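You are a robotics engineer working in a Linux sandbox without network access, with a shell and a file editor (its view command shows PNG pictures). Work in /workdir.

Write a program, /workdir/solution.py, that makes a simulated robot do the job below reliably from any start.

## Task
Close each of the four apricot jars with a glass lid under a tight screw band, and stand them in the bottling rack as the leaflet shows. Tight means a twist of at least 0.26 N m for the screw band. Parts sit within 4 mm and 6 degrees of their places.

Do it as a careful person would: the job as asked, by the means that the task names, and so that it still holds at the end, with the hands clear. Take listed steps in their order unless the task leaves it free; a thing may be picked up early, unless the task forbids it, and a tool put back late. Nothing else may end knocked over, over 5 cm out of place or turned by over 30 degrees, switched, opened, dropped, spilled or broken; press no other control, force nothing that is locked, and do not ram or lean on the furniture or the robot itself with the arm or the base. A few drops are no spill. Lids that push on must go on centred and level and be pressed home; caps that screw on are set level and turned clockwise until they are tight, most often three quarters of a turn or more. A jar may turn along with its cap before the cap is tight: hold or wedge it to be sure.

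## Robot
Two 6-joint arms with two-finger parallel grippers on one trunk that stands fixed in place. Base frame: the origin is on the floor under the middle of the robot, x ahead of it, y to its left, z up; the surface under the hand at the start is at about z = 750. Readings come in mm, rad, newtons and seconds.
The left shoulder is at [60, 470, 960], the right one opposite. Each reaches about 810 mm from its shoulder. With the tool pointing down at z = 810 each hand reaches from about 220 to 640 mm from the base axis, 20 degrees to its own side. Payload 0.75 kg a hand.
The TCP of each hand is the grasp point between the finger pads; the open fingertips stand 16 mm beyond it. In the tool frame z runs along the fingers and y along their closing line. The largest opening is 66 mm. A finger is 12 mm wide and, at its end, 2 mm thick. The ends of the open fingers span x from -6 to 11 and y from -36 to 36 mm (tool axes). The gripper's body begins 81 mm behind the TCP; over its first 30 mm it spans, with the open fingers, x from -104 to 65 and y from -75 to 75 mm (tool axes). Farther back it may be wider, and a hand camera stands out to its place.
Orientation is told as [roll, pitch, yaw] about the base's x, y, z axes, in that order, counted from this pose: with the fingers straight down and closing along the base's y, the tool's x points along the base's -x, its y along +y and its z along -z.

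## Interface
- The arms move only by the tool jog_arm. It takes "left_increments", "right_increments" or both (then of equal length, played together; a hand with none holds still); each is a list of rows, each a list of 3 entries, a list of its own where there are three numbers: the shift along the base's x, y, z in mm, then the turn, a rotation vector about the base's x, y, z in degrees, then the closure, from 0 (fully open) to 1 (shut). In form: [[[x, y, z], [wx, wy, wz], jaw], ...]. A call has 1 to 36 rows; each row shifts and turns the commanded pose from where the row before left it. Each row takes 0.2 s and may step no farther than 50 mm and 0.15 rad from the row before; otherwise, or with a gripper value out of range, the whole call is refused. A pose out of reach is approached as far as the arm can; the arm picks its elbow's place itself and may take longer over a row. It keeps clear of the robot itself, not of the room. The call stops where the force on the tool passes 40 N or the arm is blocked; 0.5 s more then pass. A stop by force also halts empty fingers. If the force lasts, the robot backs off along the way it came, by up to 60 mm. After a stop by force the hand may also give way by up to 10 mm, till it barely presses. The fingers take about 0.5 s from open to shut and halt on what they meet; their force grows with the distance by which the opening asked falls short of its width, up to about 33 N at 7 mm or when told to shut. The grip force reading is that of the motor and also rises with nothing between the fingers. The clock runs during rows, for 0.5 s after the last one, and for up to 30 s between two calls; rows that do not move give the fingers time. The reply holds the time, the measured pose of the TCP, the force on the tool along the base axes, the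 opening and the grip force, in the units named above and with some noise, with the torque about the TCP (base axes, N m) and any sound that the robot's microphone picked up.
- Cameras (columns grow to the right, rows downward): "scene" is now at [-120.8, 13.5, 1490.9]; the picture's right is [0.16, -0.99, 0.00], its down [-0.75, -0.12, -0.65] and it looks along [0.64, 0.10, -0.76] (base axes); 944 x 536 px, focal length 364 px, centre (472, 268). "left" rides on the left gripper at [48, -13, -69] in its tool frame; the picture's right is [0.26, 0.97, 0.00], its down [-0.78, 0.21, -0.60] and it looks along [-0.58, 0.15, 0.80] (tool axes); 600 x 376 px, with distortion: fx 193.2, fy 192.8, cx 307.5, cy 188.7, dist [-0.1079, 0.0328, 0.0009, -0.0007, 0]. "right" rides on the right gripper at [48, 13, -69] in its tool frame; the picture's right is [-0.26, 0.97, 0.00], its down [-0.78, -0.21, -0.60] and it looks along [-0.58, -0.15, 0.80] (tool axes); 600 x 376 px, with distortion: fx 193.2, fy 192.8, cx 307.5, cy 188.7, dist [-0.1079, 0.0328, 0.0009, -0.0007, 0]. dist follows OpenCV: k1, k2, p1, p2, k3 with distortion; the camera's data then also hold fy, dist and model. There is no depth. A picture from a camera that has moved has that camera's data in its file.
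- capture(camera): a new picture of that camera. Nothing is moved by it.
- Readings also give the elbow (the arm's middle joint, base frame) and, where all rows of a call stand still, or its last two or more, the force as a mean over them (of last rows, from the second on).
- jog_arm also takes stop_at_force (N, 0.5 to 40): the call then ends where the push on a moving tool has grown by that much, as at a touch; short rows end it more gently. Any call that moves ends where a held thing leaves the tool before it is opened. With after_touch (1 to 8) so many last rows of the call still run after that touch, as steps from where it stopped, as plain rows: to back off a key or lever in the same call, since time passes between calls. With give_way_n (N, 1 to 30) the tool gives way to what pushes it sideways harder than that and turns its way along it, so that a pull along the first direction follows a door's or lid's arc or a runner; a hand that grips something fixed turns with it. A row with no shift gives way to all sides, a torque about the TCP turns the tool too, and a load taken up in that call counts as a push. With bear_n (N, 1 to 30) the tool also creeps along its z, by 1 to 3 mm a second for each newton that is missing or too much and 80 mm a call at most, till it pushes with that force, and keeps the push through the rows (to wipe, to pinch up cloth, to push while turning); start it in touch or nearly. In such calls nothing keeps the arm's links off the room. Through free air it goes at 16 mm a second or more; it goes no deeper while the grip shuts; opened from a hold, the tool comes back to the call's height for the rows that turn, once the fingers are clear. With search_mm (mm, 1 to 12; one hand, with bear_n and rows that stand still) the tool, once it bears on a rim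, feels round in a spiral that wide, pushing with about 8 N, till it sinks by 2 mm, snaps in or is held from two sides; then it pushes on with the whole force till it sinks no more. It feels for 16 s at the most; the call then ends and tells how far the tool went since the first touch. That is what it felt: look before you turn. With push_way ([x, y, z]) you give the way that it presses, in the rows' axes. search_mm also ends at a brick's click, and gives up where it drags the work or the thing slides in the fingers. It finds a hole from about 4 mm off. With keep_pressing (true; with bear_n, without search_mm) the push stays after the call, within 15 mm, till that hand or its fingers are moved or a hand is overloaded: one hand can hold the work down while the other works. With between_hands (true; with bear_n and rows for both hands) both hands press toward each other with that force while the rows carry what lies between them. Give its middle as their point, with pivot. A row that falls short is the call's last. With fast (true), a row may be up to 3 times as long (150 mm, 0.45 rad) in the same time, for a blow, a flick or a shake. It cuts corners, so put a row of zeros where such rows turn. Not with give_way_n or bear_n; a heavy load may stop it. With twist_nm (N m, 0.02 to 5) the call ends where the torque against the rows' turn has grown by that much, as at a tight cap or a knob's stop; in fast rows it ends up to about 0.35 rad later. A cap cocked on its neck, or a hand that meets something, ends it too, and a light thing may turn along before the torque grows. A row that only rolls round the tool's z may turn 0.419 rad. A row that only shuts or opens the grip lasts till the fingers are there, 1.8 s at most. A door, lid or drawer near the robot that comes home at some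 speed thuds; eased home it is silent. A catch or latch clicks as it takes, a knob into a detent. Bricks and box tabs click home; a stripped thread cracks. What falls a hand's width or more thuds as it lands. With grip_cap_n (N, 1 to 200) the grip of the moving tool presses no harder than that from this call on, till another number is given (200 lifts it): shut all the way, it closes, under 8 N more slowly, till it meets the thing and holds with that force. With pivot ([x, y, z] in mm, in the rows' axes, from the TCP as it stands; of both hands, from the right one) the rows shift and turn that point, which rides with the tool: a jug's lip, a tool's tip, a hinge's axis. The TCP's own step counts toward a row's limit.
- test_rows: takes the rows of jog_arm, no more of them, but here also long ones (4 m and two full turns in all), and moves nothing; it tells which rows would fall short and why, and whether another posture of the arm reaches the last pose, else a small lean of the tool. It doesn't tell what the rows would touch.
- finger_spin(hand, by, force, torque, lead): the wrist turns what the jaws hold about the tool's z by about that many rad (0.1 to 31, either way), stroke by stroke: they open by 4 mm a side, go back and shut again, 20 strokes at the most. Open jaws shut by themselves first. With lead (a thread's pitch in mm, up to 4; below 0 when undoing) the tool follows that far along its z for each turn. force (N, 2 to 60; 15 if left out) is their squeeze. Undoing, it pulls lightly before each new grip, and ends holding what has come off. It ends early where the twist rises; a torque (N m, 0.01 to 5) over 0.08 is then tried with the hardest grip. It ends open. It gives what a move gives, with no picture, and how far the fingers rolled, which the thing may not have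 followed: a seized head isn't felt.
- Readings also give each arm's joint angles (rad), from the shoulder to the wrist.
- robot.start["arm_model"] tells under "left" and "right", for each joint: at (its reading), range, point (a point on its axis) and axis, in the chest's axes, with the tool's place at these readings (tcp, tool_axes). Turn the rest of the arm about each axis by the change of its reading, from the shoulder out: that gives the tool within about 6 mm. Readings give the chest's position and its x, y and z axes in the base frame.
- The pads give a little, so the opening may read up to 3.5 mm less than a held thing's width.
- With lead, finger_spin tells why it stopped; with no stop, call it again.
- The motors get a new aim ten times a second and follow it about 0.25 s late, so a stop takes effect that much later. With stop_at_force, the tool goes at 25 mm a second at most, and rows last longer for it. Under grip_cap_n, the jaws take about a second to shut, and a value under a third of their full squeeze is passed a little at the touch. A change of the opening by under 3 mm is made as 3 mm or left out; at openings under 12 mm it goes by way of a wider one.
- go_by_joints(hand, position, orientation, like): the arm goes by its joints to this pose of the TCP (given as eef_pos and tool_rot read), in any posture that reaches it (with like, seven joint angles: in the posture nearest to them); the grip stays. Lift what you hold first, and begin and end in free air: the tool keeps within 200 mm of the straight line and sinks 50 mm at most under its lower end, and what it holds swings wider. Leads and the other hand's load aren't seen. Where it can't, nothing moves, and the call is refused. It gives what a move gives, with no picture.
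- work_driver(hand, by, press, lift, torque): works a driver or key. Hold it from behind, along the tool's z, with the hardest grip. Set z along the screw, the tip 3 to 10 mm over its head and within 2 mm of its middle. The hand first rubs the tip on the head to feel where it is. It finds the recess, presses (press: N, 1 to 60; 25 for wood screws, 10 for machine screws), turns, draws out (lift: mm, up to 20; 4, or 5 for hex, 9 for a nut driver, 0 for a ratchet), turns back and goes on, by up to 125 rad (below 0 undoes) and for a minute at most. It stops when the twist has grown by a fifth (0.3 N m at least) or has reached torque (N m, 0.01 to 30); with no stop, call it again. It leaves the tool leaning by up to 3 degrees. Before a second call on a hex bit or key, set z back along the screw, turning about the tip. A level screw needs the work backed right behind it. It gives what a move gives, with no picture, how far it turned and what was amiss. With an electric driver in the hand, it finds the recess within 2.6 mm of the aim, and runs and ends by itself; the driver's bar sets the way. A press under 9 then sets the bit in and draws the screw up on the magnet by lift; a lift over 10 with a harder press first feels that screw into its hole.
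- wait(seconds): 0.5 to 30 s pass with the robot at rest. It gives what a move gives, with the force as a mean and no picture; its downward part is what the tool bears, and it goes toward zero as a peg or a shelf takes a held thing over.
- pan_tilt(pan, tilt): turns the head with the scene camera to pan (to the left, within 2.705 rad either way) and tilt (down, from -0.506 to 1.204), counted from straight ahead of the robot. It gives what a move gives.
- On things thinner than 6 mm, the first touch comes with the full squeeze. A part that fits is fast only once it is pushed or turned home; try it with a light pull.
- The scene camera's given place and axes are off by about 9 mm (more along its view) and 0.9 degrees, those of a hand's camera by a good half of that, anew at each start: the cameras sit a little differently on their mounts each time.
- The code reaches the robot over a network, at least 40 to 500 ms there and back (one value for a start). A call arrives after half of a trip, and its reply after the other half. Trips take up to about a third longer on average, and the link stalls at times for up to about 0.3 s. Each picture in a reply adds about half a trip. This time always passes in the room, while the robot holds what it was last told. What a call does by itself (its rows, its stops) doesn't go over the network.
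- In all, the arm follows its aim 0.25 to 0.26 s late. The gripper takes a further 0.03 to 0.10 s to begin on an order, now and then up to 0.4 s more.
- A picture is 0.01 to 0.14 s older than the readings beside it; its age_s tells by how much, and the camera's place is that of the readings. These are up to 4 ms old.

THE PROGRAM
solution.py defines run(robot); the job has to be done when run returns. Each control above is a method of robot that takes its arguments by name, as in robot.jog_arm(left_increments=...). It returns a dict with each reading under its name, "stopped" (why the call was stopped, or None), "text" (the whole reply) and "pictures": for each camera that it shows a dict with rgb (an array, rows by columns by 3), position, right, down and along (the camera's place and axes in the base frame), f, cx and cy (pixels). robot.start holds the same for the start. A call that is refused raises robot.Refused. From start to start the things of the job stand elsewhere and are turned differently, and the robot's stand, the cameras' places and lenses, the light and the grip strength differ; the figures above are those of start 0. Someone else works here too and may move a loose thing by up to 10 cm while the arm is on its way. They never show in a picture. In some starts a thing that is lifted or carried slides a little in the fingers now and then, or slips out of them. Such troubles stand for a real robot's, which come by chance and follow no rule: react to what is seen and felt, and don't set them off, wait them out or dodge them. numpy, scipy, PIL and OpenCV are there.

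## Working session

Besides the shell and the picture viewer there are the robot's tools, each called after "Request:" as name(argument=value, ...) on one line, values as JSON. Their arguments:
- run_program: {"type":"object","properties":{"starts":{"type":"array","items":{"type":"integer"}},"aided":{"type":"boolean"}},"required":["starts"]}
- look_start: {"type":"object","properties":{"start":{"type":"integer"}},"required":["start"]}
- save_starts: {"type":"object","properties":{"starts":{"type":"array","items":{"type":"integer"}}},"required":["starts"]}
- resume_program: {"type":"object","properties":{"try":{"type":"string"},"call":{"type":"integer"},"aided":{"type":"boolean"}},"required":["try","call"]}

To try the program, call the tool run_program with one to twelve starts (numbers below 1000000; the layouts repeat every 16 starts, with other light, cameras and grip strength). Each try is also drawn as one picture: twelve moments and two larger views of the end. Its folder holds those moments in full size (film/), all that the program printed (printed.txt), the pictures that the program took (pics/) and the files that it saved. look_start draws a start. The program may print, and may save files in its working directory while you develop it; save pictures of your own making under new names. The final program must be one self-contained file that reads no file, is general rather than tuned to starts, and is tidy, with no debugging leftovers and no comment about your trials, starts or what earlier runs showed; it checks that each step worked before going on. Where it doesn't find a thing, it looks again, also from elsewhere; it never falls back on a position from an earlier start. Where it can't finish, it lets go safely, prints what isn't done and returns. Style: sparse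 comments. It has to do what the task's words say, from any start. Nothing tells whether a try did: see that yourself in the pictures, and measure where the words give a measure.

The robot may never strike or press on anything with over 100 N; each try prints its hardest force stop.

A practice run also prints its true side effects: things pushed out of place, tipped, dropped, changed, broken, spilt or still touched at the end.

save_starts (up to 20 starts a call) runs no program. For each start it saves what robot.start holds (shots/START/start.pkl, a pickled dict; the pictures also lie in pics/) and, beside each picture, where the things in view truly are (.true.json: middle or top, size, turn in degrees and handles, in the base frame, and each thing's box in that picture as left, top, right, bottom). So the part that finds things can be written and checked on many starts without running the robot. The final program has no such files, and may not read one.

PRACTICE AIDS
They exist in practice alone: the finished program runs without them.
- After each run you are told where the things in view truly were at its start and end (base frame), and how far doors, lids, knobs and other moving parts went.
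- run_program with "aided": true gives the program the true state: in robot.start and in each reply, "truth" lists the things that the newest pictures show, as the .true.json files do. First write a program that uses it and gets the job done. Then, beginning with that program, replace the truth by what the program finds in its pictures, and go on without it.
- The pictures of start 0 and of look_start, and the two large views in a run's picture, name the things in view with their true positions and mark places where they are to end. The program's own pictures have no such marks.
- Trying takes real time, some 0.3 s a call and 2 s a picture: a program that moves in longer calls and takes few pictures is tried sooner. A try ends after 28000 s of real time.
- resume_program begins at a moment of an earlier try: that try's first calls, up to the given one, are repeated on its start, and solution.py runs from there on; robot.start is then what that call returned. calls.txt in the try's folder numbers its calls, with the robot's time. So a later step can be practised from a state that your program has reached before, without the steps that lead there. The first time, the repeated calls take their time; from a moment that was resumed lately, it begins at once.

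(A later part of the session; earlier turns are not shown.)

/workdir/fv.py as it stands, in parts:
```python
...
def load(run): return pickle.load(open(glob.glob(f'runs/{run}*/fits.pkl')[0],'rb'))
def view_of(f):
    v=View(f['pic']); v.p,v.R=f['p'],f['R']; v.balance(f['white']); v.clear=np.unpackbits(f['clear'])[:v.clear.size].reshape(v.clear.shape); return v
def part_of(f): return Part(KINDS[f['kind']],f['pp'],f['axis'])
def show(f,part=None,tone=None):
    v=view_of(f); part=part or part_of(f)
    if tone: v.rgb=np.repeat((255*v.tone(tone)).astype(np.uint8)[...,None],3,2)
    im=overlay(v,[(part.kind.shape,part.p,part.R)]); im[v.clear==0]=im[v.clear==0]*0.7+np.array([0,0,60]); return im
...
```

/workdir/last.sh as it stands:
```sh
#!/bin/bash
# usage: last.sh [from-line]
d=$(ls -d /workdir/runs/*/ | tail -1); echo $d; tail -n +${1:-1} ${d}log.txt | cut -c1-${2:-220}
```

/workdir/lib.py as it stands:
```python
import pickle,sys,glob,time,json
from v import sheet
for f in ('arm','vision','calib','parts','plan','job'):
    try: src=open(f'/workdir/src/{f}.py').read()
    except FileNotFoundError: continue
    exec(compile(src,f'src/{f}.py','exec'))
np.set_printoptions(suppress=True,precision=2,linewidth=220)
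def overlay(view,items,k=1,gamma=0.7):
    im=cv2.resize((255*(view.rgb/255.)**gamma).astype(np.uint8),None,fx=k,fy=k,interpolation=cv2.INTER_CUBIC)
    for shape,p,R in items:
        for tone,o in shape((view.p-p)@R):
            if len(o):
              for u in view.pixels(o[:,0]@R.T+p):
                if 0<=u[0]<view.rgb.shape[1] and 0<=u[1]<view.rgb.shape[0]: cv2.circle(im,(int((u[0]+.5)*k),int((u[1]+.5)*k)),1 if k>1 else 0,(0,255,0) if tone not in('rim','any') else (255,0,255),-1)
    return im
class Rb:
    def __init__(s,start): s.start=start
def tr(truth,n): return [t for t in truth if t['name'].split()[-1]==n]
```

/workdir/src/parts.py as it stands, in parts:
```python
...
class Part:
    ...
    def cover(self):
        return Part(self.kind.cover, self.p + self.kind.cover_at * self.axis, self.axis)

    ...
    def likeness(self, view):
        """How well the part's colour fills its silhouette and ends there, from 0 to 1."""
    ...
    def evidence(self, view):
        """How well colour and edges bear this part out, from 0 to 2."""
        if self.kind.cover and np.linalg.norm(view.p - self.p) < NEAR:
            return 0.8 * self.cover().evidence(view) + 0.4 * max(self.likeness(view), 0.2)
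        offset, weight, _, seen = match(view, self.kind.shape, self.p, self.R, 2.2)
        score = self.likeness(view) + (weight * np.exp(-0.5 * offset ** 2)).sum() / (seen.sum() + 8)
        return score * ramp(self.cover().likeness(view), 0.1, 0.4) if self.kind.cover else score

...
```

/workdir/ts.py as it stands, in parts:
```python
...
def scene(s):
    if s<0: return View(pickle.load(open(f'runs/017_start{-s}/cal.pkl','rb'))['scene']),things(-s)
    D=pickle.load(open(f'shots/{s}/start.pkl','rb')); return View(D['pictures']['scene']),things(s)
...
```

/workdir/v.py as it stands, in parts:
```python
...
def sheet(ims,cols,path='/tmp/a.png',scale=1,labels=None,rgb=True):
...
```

View /workdir/start0/pics/000_scene.png

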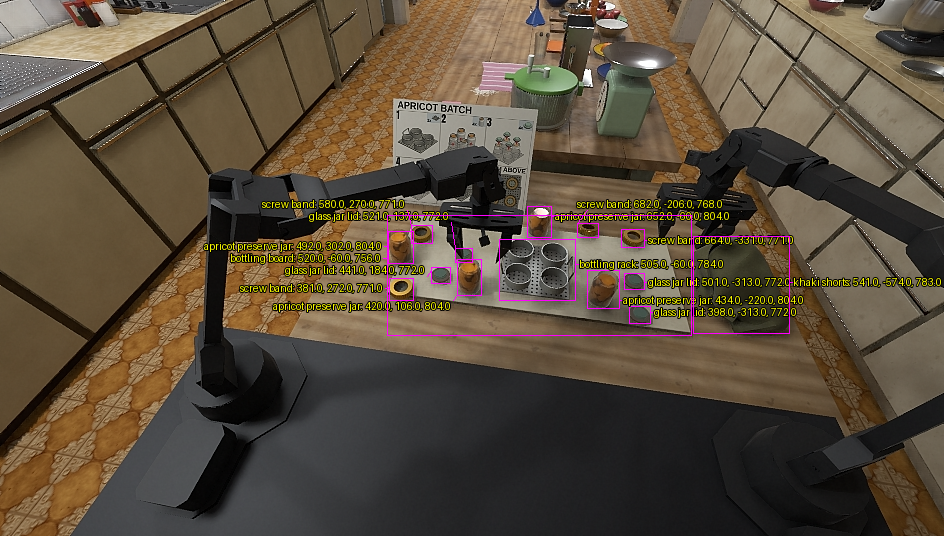

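```bash
cd /workdir; cat runs/032_start48/log.txt | cut -c1-200 | head -120; cat rs.py fv.py; cat start0/pics/000_scene.true.json 2>/dev/null | head -c 600; ls shots/0 shots/0/pics
```

```text
   5 #5 survey j(431,-216,T65)1.2 j(476,311)1.3 j(405,114)1.2 j(638,-51)1.0 b(668,-197,T22)1.5 b(650,-322)1.7 b(365,281)1.6 b(567,279)1.5 l(380,-303)1.7 l(483,-303)1.7 l(424,192)1.6 l(504,145)1.7
  21 #17 !! TROUBLE in travel no clear way for the left arm
  21 #17 hands off
  23 #19 !! TROUBLE in travel no clear way for the left arm
  23 #19   NO LINE left [ 404.4   39.3 1012. ] [ 398.1   47.1 1052. ] [ 51.4  53.6  12.5  -0.3 113.8   0.5]
  28 #24 survey j(432,-216,T65)1.2 j(434,263)1.2 j(405,114)1.2 j(638,-51)1.0 b(668,-197,T22)1.5 b(650,-322)1.7 b(365,281)1.6 b(567,279)1.5 l(424,192)1.6 l(380,-303)1.7 l(483,-303)1.7 l(504,145)1.6
  90 #71 prepared [array([-3. , -0.9,  1.2,  6.4, -0.4, -2.3, -2.7,  0.8, -2.2,  0.5,  1.8,  0.1]), array([-2. ,  0.1, -1.7,  7. , -2.1,  2.2,  4.4,  0.2, -9.2,  0.1, -1.7,  0.2])] [2.2 2.3 0. ]
  90 #72 survey j(449,-223,T65)1.2 j(450,256)1.2 j(421,107)1.2 j(656,-57)1.0 b(686,-204,T22)1.5 b(668,-329)1.7 b(382,273)1.6 b(583,271)1.5 l(440,185)1.6 l(399,-311)1.7 l(502,-311)1.7 l(521,138)1.7
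  90 #72 pick open jar [656.2 -57.8 804. ] T0 s1.03 jar err [ 2.  -0.5 -0. ] T0 y72
 106 #74   inspect r open jar [655.3 -57.9 804. ] T0 s1.14 jar err [ 1.1 -0.6  0. ] T0 y72 change 0.9
 109 #77   inspect r open jar [655.8 -58.  804. ] T0 s1.02 jar err [ 1.6 -0.8  0. ] T0 y72 change 0.5
 113 #80   grip r 56.6 [653.6 -60.5 843.4]
 115 #82   hold r w56.6 [22.3  0.  30.6] [-34.8   0.3] open jar [632.7 -88.3 831.5] T2 s0.91 jar err [-0.6 -2.   1.5] T2 y72
 120 #86   hold r w56.6 [22.3  0.8 30.6] [-34.8   0.3] open jar [317.5  -1.2 841.6] T0 s1.15 jar err [ 0.4 -1.8  0.6] T0 y98
 126 #91   lowered r miss [-2.3  0.1  0.7] lean 37
 128 #94   inspect r open jar [317.4   0.5 792. ] T0 s1.26 jar err [ 0.3 -1.1  0. ] T0 y98 change 2.7
 131 #96 survey j(317,0)1.3 j(449,-223,T65)1.2 j(450,256)1.2 j(422,107)1.2 b(686,-204,T22)1.5 b(668,-329)1.7 b(382,273)1.6 b(583,272)1.5 l(440,185)1.6 l(398,-311)1.7 l(501,-311)1.7 l(521,138)1.7
 131 #96 pick glass lid [ 398.9 -311.4  772. ] T0 s1.72 lid err [-2.1 -0.3  0. ] T0 y-3
 138 #99   inspect r glass lid [ 400.5 -311.7  772. ] T0 s1.72 lid err [-0.6 -0.7 -0. ] T0 y-3 change 1.6
 140 #101   inspect r glass lid [ 400.7 -311.8  772. ] T0 s1.68 lid err [-0.4 -0.8 -0. ] T0 y-3 change 0.2
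 144 #105   grip r 32.0 [ 402.5 -310.5  793.7]
 146 #107   hold r w32.0 [ 0.8  0.1 21.6] [-0.7  0.1] glass lid [ 400.2 -311.2  806.2] T0 s1.48 lid err [ 0.2 -1.1 -0.8] T0 y-3
 149 #110   hold r w32.0 [-0.9  0.8 21.1] [-0.7  0.1] glass lid [327.7  17.  895.1] T19 s1.53 lid err [ 0.7  0.3 -0.9] T19 y22
 149 #110   inspect r open jar [317.1   0.9 792. ] T0 s1.24 jar err [ 0.  -0.8  0. ] T0 y98 change 0.5
 157 #117   lowered r miss [ 0.4 -0.3  0.1] lean 1
 160 #120   cover r off [ 1.1  0.5 42.6] glass lid [318.2   1.3 834.6] T3 s1.70 lid err [ 1.1 -0.3 -3.4] T0 y23 | jar err [ 0.  -0.8  0. ] T0 y98
 163 #122 survey J(317,0)1.2 j(450,-222,T65)1.2 j(449,256)1.2 j(421,107)1.2 b(686,-204,T22)1.5 b(668,-329)1.7 b(382,273)1.6 b(583,272)1.5 l(440,185)1.6 l(502,-311)1.7 l(521,138)1.6
 163 #122 pick screw band [583. 272. 771.] T0 s1.49 band err [ 1.8 -0.5 -0. ] T0 y-90
 167 #124   inspect l screw band [581.1 272.6 771. ] T0 s1.66 band err [-0.1  0.1 -0. ] T0 y-90 change 2.0
 169 #126   inspect l screw band [581.6 272.4 771. ] T0 s1.60 band err [ 0.4 -0.1  0. ] T0 y-90 change 0.5
 174 #129   grip l 55.0 [582.7 271.8 779.3]
 175 #131   hold l w55.0 [-0.7  1.3  5.6] [0.8 0.1] screw band [583.8 272.6 809.8] T1 s1.39 band err [-0.4  0.1  1.8] T0 y-91
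 179 #134   hold l w55.0 [0.  1.2 7.2] [0.8 0.1] screw band [326.4 -12.3 908.3] T19 s1.39 band err [ 0.3 -1.   1.3] T18 y-127
 179 #134   inspect l jar with a lid [317.7   0.7 792. ] T0 s1.46 jar err [ 0.7 -0.9  0. ] T0 y98 change 0.7
 187 #141   lowered l miss [-0.1  0.3  1.6] lean 1
 191 #144   cover l off [ 0.3  0.5 46.6] screw band [318.    1.3 838.6] T2 s1.62 band err [ 0.9 -1.4  0.6] T0 y-127 | jar err [ 0.7 -1.9  0. ] T0 y98
 194 #146 survey J(317,0)1.5 j(449,256)1.2 j(450,-222,T65)1.2 j(421,107)1.2 b(686,-204,T22)1.5 b(668,-329)1.7 b(382,273)1.6 l(440,185)1.6 l(501,-311)1.7 l(521,138)1.7
 201 #150   inspect r jar with a loose band [321.    6.4 792. ] T0 s0.96 jar err [3.9 3.8 0. ] T0 y98 change 6.6
 208 #156   grip r 56.3 [320.2   1.5 803.1]
 212 #159   inspect l jar with a loose band [315.3   3.  792. ] T0 s1.34 jar err [-1.7  0.3  0. ] T0 y98 change 6.6
 220 #167   grip l 54.4 [316.5   3.7 847.8]
 224 #169    reply jog_arm stopped in row 14 (left hand): the torque grew by the amount asked; the commanded pose is now the measured one ['stopped in row 14 (left hand): the torque grew by the amount
 224 #169   roll -86 [319.9   3.4 846.8] Tz -0.04 Fz 2.9 band err [-2.7 -0.7 -5. ] T1 y148 jar err [-2.7 -0.7  0. ] T1 y98
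 228 #173   cover l off [ 3.3  1.8 45.4] screw band [318.7   4.8 837.4] T4 s1.63 band err [ 0.6  0.1 -0.6] T1 y149 | jar err [-1.7 -0.7 -1. ] T1 y98
 238 #179 survey J(315,2)1.3 j(449,256)1.2 j(450,-222,T65)1.2 j(421,107)1.2 b(686,-204,T22)1.5 b(668,-329)1.7 b(382,274)1.6 l(440,185)1.6 l(502,-311)1.7 l(521,138)1.6
 238 #179 pick closed jar [315.3   3.  792. ] T0 s1.34 jar err [-0.7 -0.7  0. ] T0 y98
 242 #181   inspect r closed jar [318.6   5.3 792. ] T0 s1.17 jar err [2.6 1.7 0. ] T0 y98 change 4.1
 245 #184   inspect r closed jar [318.5   6.4 792. ] T0 s1.07 jar err [2.5 2.8 0. ] T0 y98 change 1.1
 249 #187   grip r 56.0 [318.    5.  839.9]
 251 #189   hold r w56.0 [12.6  0.5 39.9] [-15.7   0. ] closed jar [315.6   3.3 826.6] T1 s1.45 jar err [ 0.6 -0.4  5.6] T1 y98
 254 #192   hold r w56.0 [13.   0.4 40. ] [-15.8   0. ] closed jar [ 552.9 -103.7  854.4] T0 s1.36 jar err [ 0.5 -1.1  6.4] T0 y74
 259 #196   lowered r miss [2.8 0.1 6. ] lean 17
 262 #199   cover r off [ 2.1 -0.3 45.3] screw band [ 554.6 -102.7  853.3] T0 s1.73 band err [ 1.3 -1.1  0.3] T0 y124 | jar err [-0.9 -0.7  0. ] T0 y74
 265 #201 survey J(552,-102)0.0 j(449,256)1.2 j(450,-222,T65)1.2 j(421,107)1.2 b(686,-204,T23)1.5 b(668,-329)1.7 b(382,273)1.6 l(440,185)1.6 l(502,-311)1.7 l(521,138)1.7
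 265 #201 pick open jar [449.9 256.4 804. ] T0 s1.23 jar err [-1.4 -0.7 -0. ] T0 y-158
 270 #203   inspect l open jar [451.3 257.1 804. ] T0 s0.89 jar err [ 0.1 -0.   0. ] T0 y-158 change 1.6
 273 #206   inspect l open jar [451.4 257.  804. ] T0 s0.94 jar err [ 0.2 -0.1  0. ] T0 y-158 change 0.1
 277 #209   grip l 55.7 [449.9 257.  841.4]
 279 #211   hold l w49.6 [-0.9  1.1 44.1] [ 0.2 -0.2] open jar [451.9 257.1 829.8] T0 s0.81 jar err [-0.3  0.   1.8] T2 y-155
 284 #215   hold l w49.6 [-0.7  1.4 44.3] [ 0.2 -0.2] open jar [319.8   0.  842. ] T0 s0.82 jar err [ 1.7 -0.6  2. ] T2 y171
 291 #221   lowered l miss [ 1.  -2.   2.5] lean 0
 295 #224   inspect l open jar [319.4  -2.9 792. ] T0 s0.92 jar err [ 1.4 -1.6  0. ] T0 y171 change 3.0
 298 #226 survey J(552,-102)0.0 j(319,-2)0.9 j(450,-222,T65)1.2 j(422,107)1.2 b(686,-204,T22)1.5 b(668,-329)1.7 b(381,274)1.6 l(440,185)1.6 l(502,-311)1.7 l(521,138)1.6
 298 #226 pick glass lid [521.2 138.5 772. ] T0 s1.65 lid err [-1.5 -0.8 -0. ] T0 y156
 304 #229   inspect l glass lid [522.6 138.8 772. ] T0 s1.74 lid err [ 0.  -0.5 -0. ] T0 y156 change 1.5
 306 #231   inspect l glass lid [522.6 138.9 772. ] T0 s1.66 lid err [-0.  -0.4 -0. ] T0 y156 change 0.1
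 312 #236   grip l 32.0 [521.8 140.  791.9]
 314 #238   hold l w32.0 [-1.7  1.  19.8] [0.1 0. ] glass lid [525.8 139.5 806.1] T0 s1.48 lid err [ 0.2 -0.8 -0.9] T0 y156
 317 #241   hold l w32.0 [-1.1  1.3 19.9] [0.1 0. ] glass lid [330.2 -19.8 896.1] T20 s1.47 lid err [ 1.1 -1.5  0.1] T20 y137
 317 #241   inspect l open jar [319.1  -2.3 792. ] T0 s0.95 jar err [ 1.  -0.9  0. ] T0 y171 change 0.7
 322 #244   lowered l miss [0.3 0.8 0.2] lean 0
 326 #247   cover l off [-0.1  0.1 45.4] glass lid [319.   -2.2 837.4] T3 s1.72 lid err [ 0.9 -0.9 -0.6] T0 y136 | jar err [ 1.  -0.9  0. ] T0 y171
 329 #249 survey J(552,-102)0.0 J(319,-2)1.0 j(450,-222,T65)1.2 j(420,106)1.2 b(686,-204,T22)1.5 b(668,-329)1.7 b(381,274)1.6 l(502,-311)1.7 l(440,185)1.6
 329 #249 pick screw band [381.7 274.1 771. ] T0 s1.61 band err [-0.5  0.2 -0. ] T0 y-125
 334 #252   inspect l screw band [381.8 273.5 771. ] T0 s1.60 band err [-0.4 -0.4 -0. ] T0 y-125 change 0.6
 337 #255   inspect l screw band [382.3 273.2 771. ] T0 s1.58 band err [ 0.1 -0.6 -0. ] T0 y-125 change 0.5
 342 #259   grip l 56.0 [383.8 272.6 784.4]
 343 #261   hold l w56.0 [ 1.3  1.1 11.5] [-0.6 -0.3] screw band [383.7 273.4 807.6] T0 s1.42 band err [-0.5 -0.5  1.6] T1 y-125
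 348 #265   hold l w56.0 [ 1.8  1.1 11.8] [-0.6 -0.3] screw band [328.3 -14.8 902.6] T19 s1.35 band err [ 0.1 -0.5  1.6] T20 y-153
 348 #265   inspect l jar with a lid [318.4  -1.4 792. ] T0 s1.43 jar err [ 0.4 -0.1  0. ] T0 y171 change 1.1
 356 #272   lowered l miss [ 1.1 -1.   2.7] lean 1
 360 #275   cover l off [ 1.4 -1.3 46.5] screw band [319.9  -2.8 838.5] T3 s1.61 band err [ 1.8 -1.4  0.5] T0 y-154 | jar err [ 0.4 -0.1  0. ] T0 y171
 363 #277 survey J(552,-102)0.0 J(318,-1)1.4 j(450,-222,T65)1.2 j(420,106)1.2 b(686,-204,T23)1.5 b(668,-329)1.7 l(440,185)1.6 l(501,-311)1.7
 370 #281   inspect r jar with a loose band [322.5   2.4 792. ] T0 s0.92 jar err [ 4.4  3.8 -0. ] T0 y171 change 5.6
 374 #284   grip r 56.6 [321.5  -3.5 805. ]
 378 #287   inspect l jar with a loose band [317.   -0.6 792. ] T0 s1.34 jar err [-1.  -0.3  0. ] T0 y171 change 6.2
 386 #294   grip l 54.4 [318.1  -1.  848.5]
 390 #296    reply jog_arm stopped in row 14 (left hand): the torque grew by the amount asked; the commanded pose is now the measured one ['stopped in row 14 (left hand): the torque grew by the amount
 390 #296   roll -86 [320.2  -0.8 847.4] Tz -0.07 Fz 2.8 band err [-3.  -1.3 -5. ] T1 y119 jar err [-3.  -0.3  0. ] T1 y171
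 394 #300   cover l off [ 3.   2.1 45.9] screw band [320.    1.4 838. ] T4 s1.66 band err [-0.   0.8 -0. ] T1 y119 | jar err [-2.  -1.3 -1. ] T1 y171
 404 #306 survey J(552,-102)0.0 J(317,0)1.3 j(449,-222,T65)1.2 j(420,106)1.2 b(686,-204,T22)1.5 b(668,-329)1.7 l(440,185)1.6 l(502,-311)1.7
 404 #306 pick closed jar [317.   -0.6 792. ] T0 s1.34 jar err [-1.  -0.3  0. ] T0 y171
 408 #308   inspect l closed jar [323.4  -3.5 792. ] T0 s1.20 jar err [ 5.4 -3.1  0. ] T0 y171 change 7.0
 410 #310   inspect l closed jar [323.6  -3.1 792. ] T0 s1.04 jar err [ 5.5 -2.7  0. ] T0 y171 change 0.4
 415 #314   grip l 56.0 [322.    1.1 839.2]
 417 #316   hold l w56.0 [21.6  0.1 32.3] [-30.4  -0.1] closed jar [320.8   2.4 828.2] T1 s1.06 jar err [-0.3  0.8  7.2] T1 y171
 421 #319   hold l w56.0 [21.9  0.9 32.4] [-30.4  -0.1] closed jar [551.8  -8.6 848.3] T1 s1.25 jar err [-0.3  1.   8.3] T1 y-170
 428 #325   lowered l miss [ 2.1 -0.6  9.9] lean 33
 428 #325 !! TROUBLE in rack_jar the jar did not go into its cup
 428 #325 hands off
 433 #329    reply go_by_joints stopped (left hand): the force on the tool passed its limit at 40 N (the readings are from after the stop); the commanded pose is now the measured one ['stops so far: 1
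 433 #329 !! TROUBLE in travel the arm was stopped
 435 #330    reply jog_arm stopped in row 1 (left hand): the force on the tool changed by as much as was asked; the commanded pose now lies on the row's line, as far along as the tool got ['stops so f
 440 #334 survey J(552,-102)0.0 J(451,-222)0.8 j(420,106)1.2 b(686,-204,T23)1.5 b(668,-329)1.7 l(502,-311)1.7 l(440,185)1.6 j(543,-11)0.7
 440 #334 pick closed jar [ 451.1 -222.6  804. ] T0 s0.76 jar err [14.3 -4.7 -0. ] T0 y111
 445 #336 !! TROUBLE in inspect the closed jar is not where it was
 445 #336 hands off
 453 #342 survey J(552,-102)0.0 J(451,-222)0.8 j(421,106)1.1 b(686,-204,T23)1.5 b(668,-329)1.7 l(502,-311)1.7 l(440,185)1.6 j(544,-11)0.7
 453 #342 pick closed jar [ 451.1 -222.6  804. ] T0 s0.76 jar err [14.3 -4.7 -0. ] T0 y111
 457 #344 !! TROUBLE in inspect the closed jar is not where it was
 457 #344 hands off
 465 #350 survey J(552,-102)0.0 J(451,-222)0.8 j(420,106)1.1 b(686,-204,T22)1.5 b(668,-329)1.7 l(440,185)1.6 l(502,-311)1.7 j(544,-11)0.7
 465 #350 pick closed jar [ 451.1 -222.6  804. ] T0 s0.76 jar err [14.3 -4.7 -0. ] T0 y111
 469 #352 !! TROUBLE in inspect the closed jar is not where it was
 469 #352 hands off
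 477 #358 survey J(552,-102)0.0 J(451,-222)0.8 j(420,106)1.1 b(686,-204,T23)1.5 b(668,-329)1.7 l(502,-311)1.7 l(440,185)1.6 j(544,-11)0.7
 477 #358 pick closed jar [ 451.1 -222.6  804. ] T0 s0.76 jar err [14.3 -4.7 -0. ] T0 y111
 482 #360 !! TROUBLE in inspect the closed jar is not where it was
 482 #360 hands off
 490 #365 hands off
from fv import *
def state(run,line,start=None):
    S=eval(open(f'runs/{run}/states.txt').readlines()[line]); A=np.array
    st=pickle.load(open(f'shots/{int(run.split("start")[1])%16}/start.pkl','rb'))
    j=Job(Rb(st))
    for i,a in enumerate(j.arms): a.trim=A(S['trim'][i]); p=a.chain.shoulder+[250,120*a.sign,40]; setpose(a,p,a.facing(p))
    j.room=Room(*[Fixture(s,x[0],A(x[1])) for s,x in zip((board_shape,rack_shape),S['fx'])]); j.racked=set(S['racked']); j.room.parts=j.in_rack()
    return j,S
def setpose(a,p,R,w=66): a.q=a.posture(p,R); a.p,a.R=a.pose(a.q); a.width=w
from lib import *
KINDS={k.name:k for k in (LID,BAND,OPEN,LIDDED,BANDED,CLOSED)}
def load(run): return pickle.load(open(glob.glob(f'runs/{run}*/fits.pkl')[0],'rb'))
def view_of(f):
    v=View(f['pic']); v.p,v.R=f['p'],f['R']; v.balance(f['white']); v.clear=np.unpackbits(f['clear'])[:v.clear.size].reshape(v.clear.shape); return v
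def part_of(f): return Part(KINDS[f['kind']],f['pp'],f['axis'])
def show(f,part=None,tone=None):
    v=view_of(f); part=part or part_of(f)
    if tone: v.rgb=np.repeat((255*v.tone(tone)).astype(np.uint8)[...,None],3,2)
    im=overlay(v,[(part.kind.shape,part.p,part.R)]); im[v.clear==0]=im[v.clear==0]*0.7+np.array([0,0,60]); return im
if __name__=='__main__':
    F=load(sys.argv[1]); ns=list(map(int,sys.argv[2:])); S=[f for f in F if f['n'] in ns]
    sheet([show(f) for f in S],2 if len(S)<5 else 3,labels=['%d %s'%(f['n'],f['tag']) for f in S])
shots/0:
pics
start.pkl

shots/0/pics:
000_left.json
000_left.png
000_left.true.json
000_right.json
000_right.png
000_right.true.json
000_scene.json
000_scene.png
000_scene.true.json
```

```bash
cd /workdir; ls runs | head -40 | tr '\n' ' '; ls runs/032_start48 runs/032_start48/pics | head -40; python3 - <<'E'
import cv2,glob
fs=sorted(glob.glob('runs/032_start50/pics/*scene.png'))
im=cv2.imread(fs[0]); print(fs[0],im.shape)
cv2.imwrite('/tmp/a.png',cv2.resize(im[60:260,250:600],None,fx=4,fy=4,interpolation=cv2.INTER_CUBIC))
E
```

```text
002_start1 003_start0 004_start0 005_start0 005_start9 007_start0 007_start9 008_start0 009_start0 010_start0 011_start0 012_start0 013_start0 017_start12 017_start2 017_start36 017_start37 017_start38 017_start39 017_start42 017_start45 018_start49 019_start49 020_start49 021_start49 022_start49 023_start49 024_start49 025_start49 026_start49 027_start49 028_start49 029_start49 030_start49 031_start49 032_start48 032_start49 032_start50 032_start51 033_start50 runs/032_start48:
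calls.txt
film
film.png
fits.pkl
log.txt
pics
printed.txt
solution.py
states.txt

runs/032_start48/pics:
000_left.json
000_left.png
000_right.json
000_right.png
000_scene.json
000_scene.png
005_scene.json
005_scene.png
006_scene.json
006_scene.png
008_left.json
008_left.png
010_left.json
010_left.png
013_left.json
013_left.png
015_left.json
015_left.png
017_left.json
017_left.png
020_left.json
020_left.png
027_scene.json
027_scene.png
028_scene.json
028_scene.png
030_left.json
030_left.png
runs/032_start50/pics/000_scene.png (536, 944, 3)
```

View /tmp/a.png

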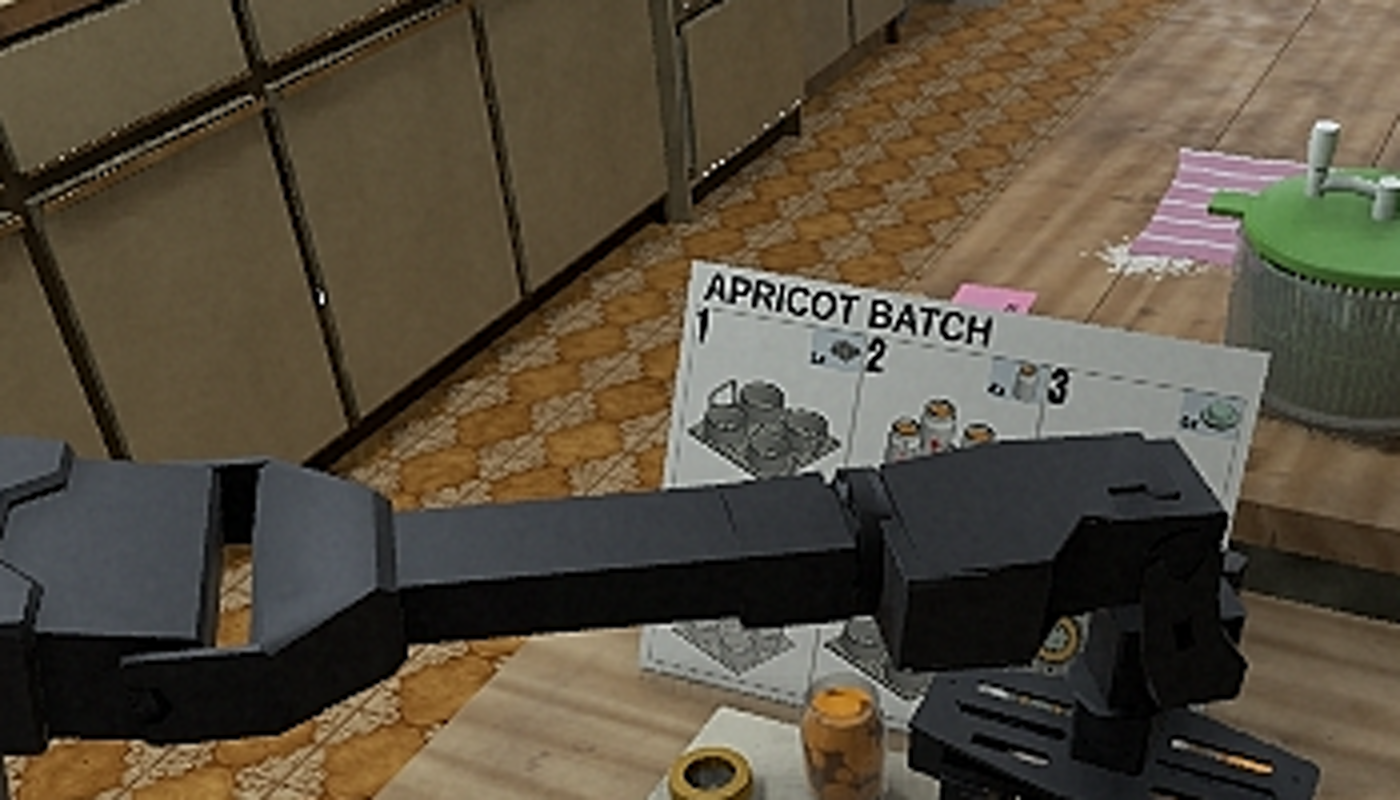

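```bash
cd /workdir; python3 - <<'E'
import cv2,glob
fs=sorted(glob.glob('runs/032_start50/pics/*scene.png'))
im=cv2.imread(fs[3]); print(fs[3],im.shape)
cv2.imwrite('/tmp/a.png',cv2.resize(im[100:280,330:600],None,fx=5,fy=5,interpolation=cv2.INTER_CUBIC))
E
```

```text
runs/032_start50/pics/065_scene.png (536, 944, 3)
```

View /tmp/a.png

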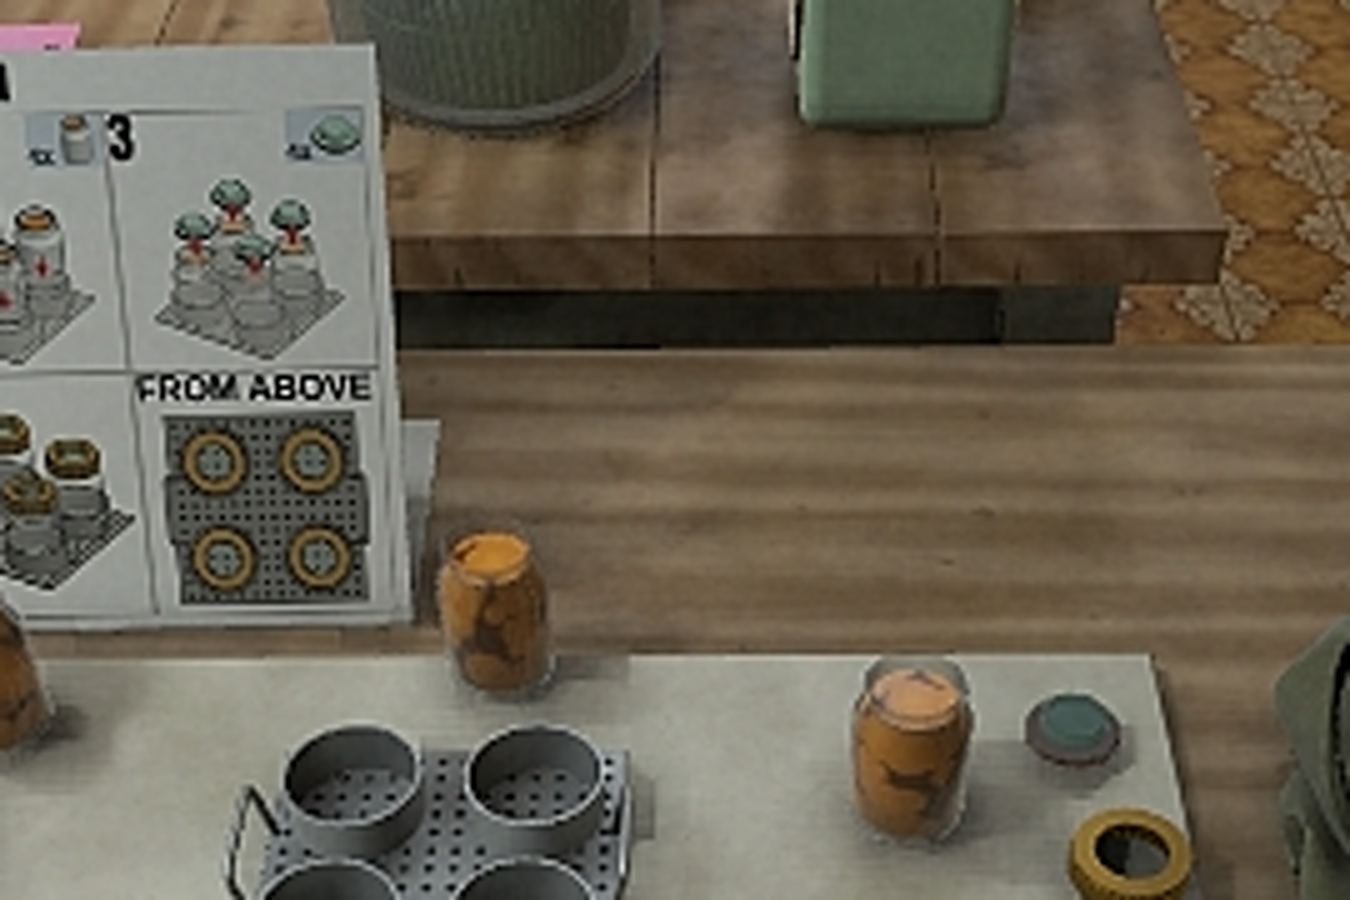

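Request:
run_program(starts=[52], aided=true)

```text
start 52: the program ran to its end; ended at 45 s after 36 calls; force stops 0; side effects: none; picture: runs/041_start52/film.png
truly, at the start (base frame, mm): apricot preserve jar middle [490.0, 508.0, 792.0], turned 167.0 degrees; glass jar lid middle [615.0, 505.0, 760.0], turned -30.0 degrees; apricot preserve jar middle [702.0, -156.0, 804.0], turned -93.0 degrees; glass jar lid middle [618.0, -113.0, 772.0], turned 17.0 degrees; apricot preserve jar middle [465.0, 261.0, 804.0], turned 89.0 degrees; glass jar lid middle [452.0, 369.0, 772.0], turned -164.0 degrees; apricot preserve jar middle [560.0, -334.0, 789.0], turned 1.0 degrees; glass jar lid middle [684.0, -251.0, 772.0], turned 105.0 degrees; screw band middle [630.0, 420.0, 771.0], turned -90.0 degrees; screw band middle [434.0, -148.0, 771.0], turned -144.0 degrees; screw band middle [607.0, 266.0, 771.0], turned -139.0 degrees; screw band middle [486.0, -266.0, 771.0], turned -146.0 degrees; bottling rack middle [555.0, 90.0, 784.0], turned -90.0 degrees; khaki shorts middle [590.0, -425.0, 782.0], its own corners (two of the hem, then the upper outer ends) [[602.0, -378.0, 751.0], [471.0, -388.0, 751.0], [472.0, -492.0, 755.0], [621.0, -517.0, 752.0]], the middle of its top edge [515.0, -445.0, 751.0], 18% lying open; bottling board middle [570.0, 90.0, 756.0], turned -90.0 degrees
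truly, at the end (base frame, mm): apricot preserve jar middle [490.0, 508.0, 792.0], turned 167.0 degrees; glass jar lid middle [615.0, 505.0, 760.0], turned -30.0 degrees; apricot preserve jar middle [702.0, -156.0, 804.0], turned -93.0 degrees; glass jar lid middle [618.0, -113.0, 772.0], turned 17.0 degrees; apricot preserve jar middle [465.0, 261.0, 804.0], turned 89.0 degrees; glass jar lid middle [452.0, 369.0, 772.0], turned -164.0 degrees; apricot preserve jar middle [560.0, -334.0, 789.0], turned 1.0 degrees; glass jar lid middle [684.0, -251.0, 772.0], turned 105.0 degrees; screw band middle [630.0, 420.0, 771.0], turned -90.0 degrees; screw band middle [434.0, -148.0, 771.0], turned -144.0 degrees; screw band middle [607.0, 266.0, 771.0], turned -139.0 degrees; screw band middle [486.0, -266.0, 771.0], turned -146.0 degrees; bottling rack middle [555.0, 90.0, 784.0], turned -90.0 degrees; bottling board middle [570.0, 90.0, 756.0], turned -90.0 degrees; khaki shorts middle [590.0, -425.0, 782.0], its own corners (two of the hem, then the upper outer ends) [[602.0, -378.0, 751.0], [471.0, -388.0, 751.0], [472.0, -492.0, 755.0], [621.0, -517.0, 752.0]], the middle of its top edge [515.0, -445.0, 751.0], 18% lying open
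```

```bash
cd /workdir; ./last.sh 1 200; grep -h "roll" runs/032_start5[01]/log.txt | cut -c1-130 | head -40
```

```text
/workdir/runs/041_start52/
   9 #5 M  -0.5  -7.9 dq [  1.  16. -12.] e [-20.  22. -22.] [52. 39. 54.] []
  10 #6 M  -0.2  -7.7 dq [  2.  10. -12.] e [-22.  22. -20.] [52. 40. 54.] []
  11 #7 M  -0.8  -9.9 dq [  0.  14. -12.] e [-21.  16. -17.] [52. 40. 53.] []
  12 #8 M  -0.7  -9.1 dq [ 0.  7. -7.] e [-20.  18. -20.] [52. 41. 52.] []
  13 #9 M  -0.8  -9.2 dq [  2.   9. -11.] e [-21.  17. -18.] [52. 41. 52.] []
  15 #10 M  -0.7  -8.3 dq [ 0.  5. -7.] e [-20.  20. -20.] [52. 42. 51.] []
  16 #11 M  -0.7  -7.8 dq [ 0.  9. -9.] e [-19.  18. -20.] [52. 42. 51.] []
  17 #12 M  -1.1  -9.2 dq [  2.  12. -12.] e [-19.  14. -16.] [52. 43. 50.] []
  18 #13 M  -0.7  -6.5 dq [ 0.  2. -3.] e [-18.  19. -22.] [52. 43. 50.] []
  19 #14 M  -0.3  -5.2 dq [  0.   5. -11.] e [-16.  21. -19.] [52. 43. 49.] []
  20 #15 M  -0.3  -4.6 dq [ 3.  2. -5.] e [-17.  25. -23.] [53. 43. 49.] []
  22 #16 M  -0.3  -5.7 dq [  0.  12. -12.] e [-15.  19. -19.] [53. 44. 48.] []
  23 #17 M  -0.7  -6.9 dq [  2.  12. -11.] e [-15.  14. -16.] [53. 45. 48.] []
  24 #18 M  -0.8  -5.7 dq [ 2.  4. -5.] e [-15.  15. -19.] [53. 45. 47.] []
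  24 #18 
  25 #19 M  -1.4 -11.5 dq [ 0. 15. -9.] e [-24.  17. -18.] [53. 46. 47.] []
  26 #20 M  -1.9 -17.6 dq [ 1. 16. -7.] e [-33.  17. -19.] [53. 47. 47.] []
  27 #21 M  -3.2 -25.1 dq [  0.  19. -10.] e [-41.  13. -16.] [53. 48. 46.] []
  28 #22 M  -4.1 -30.2 dq [ 0. 16. -7.] e [-49.  13. -16.] [53. 49. 46.] []
  30 #23 M  -5.3 -36.3 dq [-1. 17. -7.] e [-56.  11. -16.] [53. 50. 45.] []
  31 #24 M  -4.7 -38.2 dq [-2. 13. -7.] e [-62.  12. -16.] [53. 50. 45.] []
  32 #25 M  -5.1 -38.2 dq [-9. 15. -9.] e [-60.  11. -14.] [52. 51. 44.] []
  33 #26 M  -5.2 -38.1 dq [-7. 14. -7.] e [-60.  11. -14.] [52. 52. 44.] []
  33 #26 
  34 #27 M  -6.6 -37.7 dq [-2.  2.  0.] e [-51.  -4.  -7.] [52. 52. 44.] []
  35 #28 M  -5.9 -32.9 dq [  0. -12.   4.] e [-44.  -6.  -5.] [52. 52. 44.] []
  37 #29 M  -5.8 -29.4 dq [-1. -9.  5.] e [-35. -12.  -3.] [52. 51. 44.] []
  38 #30 M  -5.6 -25.8 dq [ 0. -9.  2.] e [-28. -17.   2.] [52. 50. 45.] []
  39 #31 M  -4.8 -19.7 dq [  0. -17.   8.] e [-20. -15.   1.] [52. 50. 45.] []
  40 #32 M  -3.3 -12.2 dq [  0. -21.  11.] e [-12.  -9.  -3.] [52. 48. 46.] []
  41 #33 M  -3.5 -11.0 dq [  5. -12.   7.] e [ -9. -13.  -2.] [52. 48. 46.] []
  42 #34 M  -3.0 -10.0 dq [  9. -23.  10.] e [-9. -6. -5.] [52. 46. 47.] []
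  44 #35 M  -2.4 -10.8 dq [ 14. -23.  13.] e [-15.   1. -10.] [53. 45. 47.] []
  45 #36 M  -2.8 -11.6 dq [ 6. -8.  1.] e [-12.  -8.  -3.] [54. 45. 47.] []
  45 #36 
  45 #36 end
 242 #138   roll -120 [279.9  41.1 846.1] Tz 0.05 Fz 6.9 band err [-0.4  1.2 -5. ] T0 y-86 jar err [-0.4  1.2  0. ] T0 y31
 257 #145   roll -118 [279.1  41.8 845.2] Tz 0.02 Fz 12.4 band err [-0.4  0.2 -3. ] T0 y155 jar err [-0.4  0.2  0. ] T0 y31
 274 #154   roll -119 [277.3  42.3 844.3] Tz 0.05 Fz 10.9 band err [-0.4  1.2 -2. ] T0 y34 jar err [-0.4  0.2  0. ] T0 y31
 291 #163   roll -119 [280.1  41.7 844.1] Tz 0.05 Fz 13.6 band err [-2.4  1.2 -1. ] T0 y-87 jar err [-2.4  1.2  0. ] T0 y31
 306 #171   roll -69 [280.2  42.5 841.9] Tz -0.21 Fz -5.5 band err [-1.4  1.2  0. ] T0 y-150 jar err [-1.4  1.2  0. ] T0 y31
 519 #299   roll -119 [315.1  -0.8 848. ] Tz 0.18 Fz 7.7 band err [-1.4  2.3 -5. ] T0 y111 jar err [-1.4  2.3  0. ] T0 y174
 536 #307   roll -116 [316.   -0.8 847.1] Tz -0.06 Fz -3.6 band err [-0.3  1.3 -4. ] T0 y-5 jar err [-0.3  1.3  0. ] T0 y174
 746 #438   roll -115 [320.    2.6 846.4] Tz -0.09 Fz 4.3 band err [-1.5  1.1 -5. ] T0 y91 jar err [-1.5  1.1  0. ] T0 y-119
 217 #159   roll -90 [323.1  -0.6 844.3] Tz -0.08 Fz 3.0 band err [-0.5 -0.  -5. ] T0 y-9 jar err [-0.5  1.   0. ] T0 y-118
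 425 #315   roll -97 [321.1   2.2 845.9] Tz -0.02 Fz 0.2 band err [-1.8 -0.9 -5. ] T1 y168 jar err [-1.8  0.1  0. ] T1 y-71
```

```bash
cd /workdir; cat lib.py v.py | head -60; grep -h -B1 "loose band" runs/032_start*/log.txt | grep -E "TROUBLE|inspect . jar with a loose" | cut -c1-150 | head -30
```

```text
import pickle,sys,glob,time,json
from v import sheet
for f in ('arm','vision','calib','parts','plan','job'):
    try: src=open(f'/workdir/src/{f}.py').read()
    except FileNotFoundError: continue
    exec(compile(src,f'src/{f}.py','exec'))
np.set_printoptions(suppress=True,precision=2,linewidth=220)
def overlay(view,items,k=1,gamma=0.7):
    im=cv2.resize((255*(view.rgb/255.)**gamma).astype(np.uint8),None,fx=k,fy=k,interpolation=cv2.INTER_CUBIC)
    for shape,p,R in items:
        for tone,o in shape((view.p-p)@R):
            if len(o):
              for u in view.pixels(o[:,0]@R.T+p):
                if 0<=u[0]<view.rgb.shape[1] and 0<=u[1]<view.rgb.shape[0]: cv2.circle(im,(int((u[0]+.5)*k),int((u[1]+.5)*k)),1 if k>1 else 0,(0,255,0) if tone not in('rim','any') else (255,0,255),-1)
    return im
class Rb:
    def __init__(s,start): s.start=start
def tr(truth,n): return [t for t in truth if t['name'].split()[-1]==n]
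import cv2,numpy as np
def sheet(ims,cols,path='/tmp/a.png',scale=1,labels=None,rgb=True):
    out=[]
    for i,im in enumerate(ims):
        im=np.ascontiguousarray(im[...,::-1] if rgb else im)
        if scale!=1: im=cv2.resize(im,None,fx=scale,fy=scale,interpolation=cv2.INTER_CUBIC if scale>1 else cv2.INTER_AREA)
        else: im=im.copy()
        cv2.putText(im,str(labels[i] if labels is not None else i),(5,18),0,0.6,(0,255,255),2); out.append(im)
    while len(out)%cols: out.append(np.zeros_like(out[0]))
    cv2.imwrite(path,np.vstack([np.hstack(out[i:i+cols]) for i in range(0,len(out),cols)]))
 201 #150   inspect r jar with a loose band [321.    6.4 792. ] T0 s0.96 jar err [3.9 3.8 0. ] T0 y98 change 6.6
 212 #159   inspect l jar with a loose band [315.3   3.  792. ] T0 s1.34 jar err [-1.7  0.3  0. ] T0 y98 change 6.6
 370 #281   inspect r jar with a loose band [322.5   2.4 792. ] T0 s0.92 jar err [ 4.4  3.8 -0. ] T0 y171 change 5.6
 378 #287   inspect l jar with a loose band [317.   -0.6 792. ] T0 s1.34 jar err [-1.  -0.3  0. ] T0 y171 change 6.2
 198 #133   inspect r jar with a loose band [341.9   4.1 792. ] T0 s0.99 jar err [ 2.9  2.4 -0. ] T0 y-141 change 4.9
 209 #140   inspect l jar with a loose band [338.2   3.8 792. ] T0 s1.36 jar err [-0.8  1.  -0. ] T0 y-141 change 3.8
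 451 #314   inspect r jar with a loose band [342.1   4.5 792. ] T0 s0.99 jar err [ 2.1  2.8 -0. ] T0 y44 change 3.3
 465 #324   inspect l jar with a loose band [338.3   3.4 792. ] T0 s1.35 jar err [-0.7  0.7 -0. ] T0 y44 change 4.0
 220 #127   inspect r jar with a loose band [280.3  37.7 792. ] T0 s0.80 jar err [-0.1 -1.8  0. ] T0 y31 change 1.5
 231 #133   inspect l jar with a loose band [278.   42.7 792. ] T0 s1.31 jar err [-1.4  2.2  0. ] T0 y31 change 5.5
 475 #276 !! TROUBLE in inspect the jar with a loose band is not where it was
 495 #286   inspect r jar with a loose band [317.5  -0.8 792. ] T0 s0.87 jar err [-0.1 -0.4  0. ] T0 y174 change 0.7
 507 #293   inspect l jar with a loose band [314.2   1.  792. ] T0 s1.32 jar err [-1.4  2.3  0. ] T0 y174 change 3.7
 718 #422   inspect r jar with a loose band [320.7   0.9 792. ] T0 s0.91 jar err [1.1 0.2 0. ] T0 y-119 change 1.3
 734 #432   inspect l jar with a loose band [318.1   3.8 792. ] T0 s1.30 jar err [-1.5  2.1  0. ] T0 y-119 change 3.9
 180 #134 !! TROUBLE in inspect the jar with a loose band is not where it was
 196 #144   inspect r jar with a loose band [321.7  -0.8 792. ] T0 s0.92 jar err [2.1 1.  0. ] T0 y-119 change 4.4
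 205 #150   inspect l jar with a loose band [318.    0.1 792. ] T0 s1.20 jar err [-0.5  1.   0. ] T0 y-118 change 3.8
 357 #269 !! TROUBLE in inspect the jar with a loose band is not where it was
 371 #278 !! TROUBLE in inspect the jar with a loose band is not where it was
 386 #287 !! TROUBLE in inspect the jar with a loose band is not where it was
 401 #296   inspect r jar with a loose band [323.6   2.1 792. ] T0 s0.94 jar err [3.1 1.9 0. ] T0 y-71 change 3.0
 412 #305   inspect l jar with a loose band [317.7   2.3 792. ] T0 s1.18 jar err [-1.8  0.1  0. ] T0 y-70 change 5.9
```

```bash
cd /workdir; cat > /tmp/sv.py <<'E'
import sys; sys.path.insert(0,'/workdir')
from fv import *
S=[]
for run in ('032_start48','032_start49','032_start50','032_start51'):
    S+=[f for f in load(run) if f['kind']=='jar with a loose band' and f['tag']=='inspect' and f['tool'][1][2,2]>-0.5]
for f in S:
    v=view_of(f); p=part_of(f); print(f['n'],round(p.likeness(v),2),round(p.cover().likeness(v),2),round(p.cover().evidence(v),2), v.p-p.p)
sheet([show(f) for f in S[1::2][:4]],2)
E
python3 /tmp/sv.py
```

```text
150 0.55 0.54 0.92 [ -48.55 -147.32    3.22]
281 0.46 0.53 0.93 [ -49.19 -145.74    3.13]
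133 0.58 0.58 0.94 [ -66.77 -125.43    6.87]
314 0.59 0.56 0.94 [ -67.23 -122.57    6.4 ]
127 0.48 0.56 0.76 [ -20.32 -140.51    5.85]
286 0.46 0.57 0.85 [ -49.27 -133.43    6.15]
422 0.56 0.57 0.85 [ -49.47 -134.21    6.65]
144 0.63 0.44 0.84 [ -48.6  -143.53   -5.52]
296 0.7 0.42 0.82 [ -59.85 -140.63   -7.34]
```

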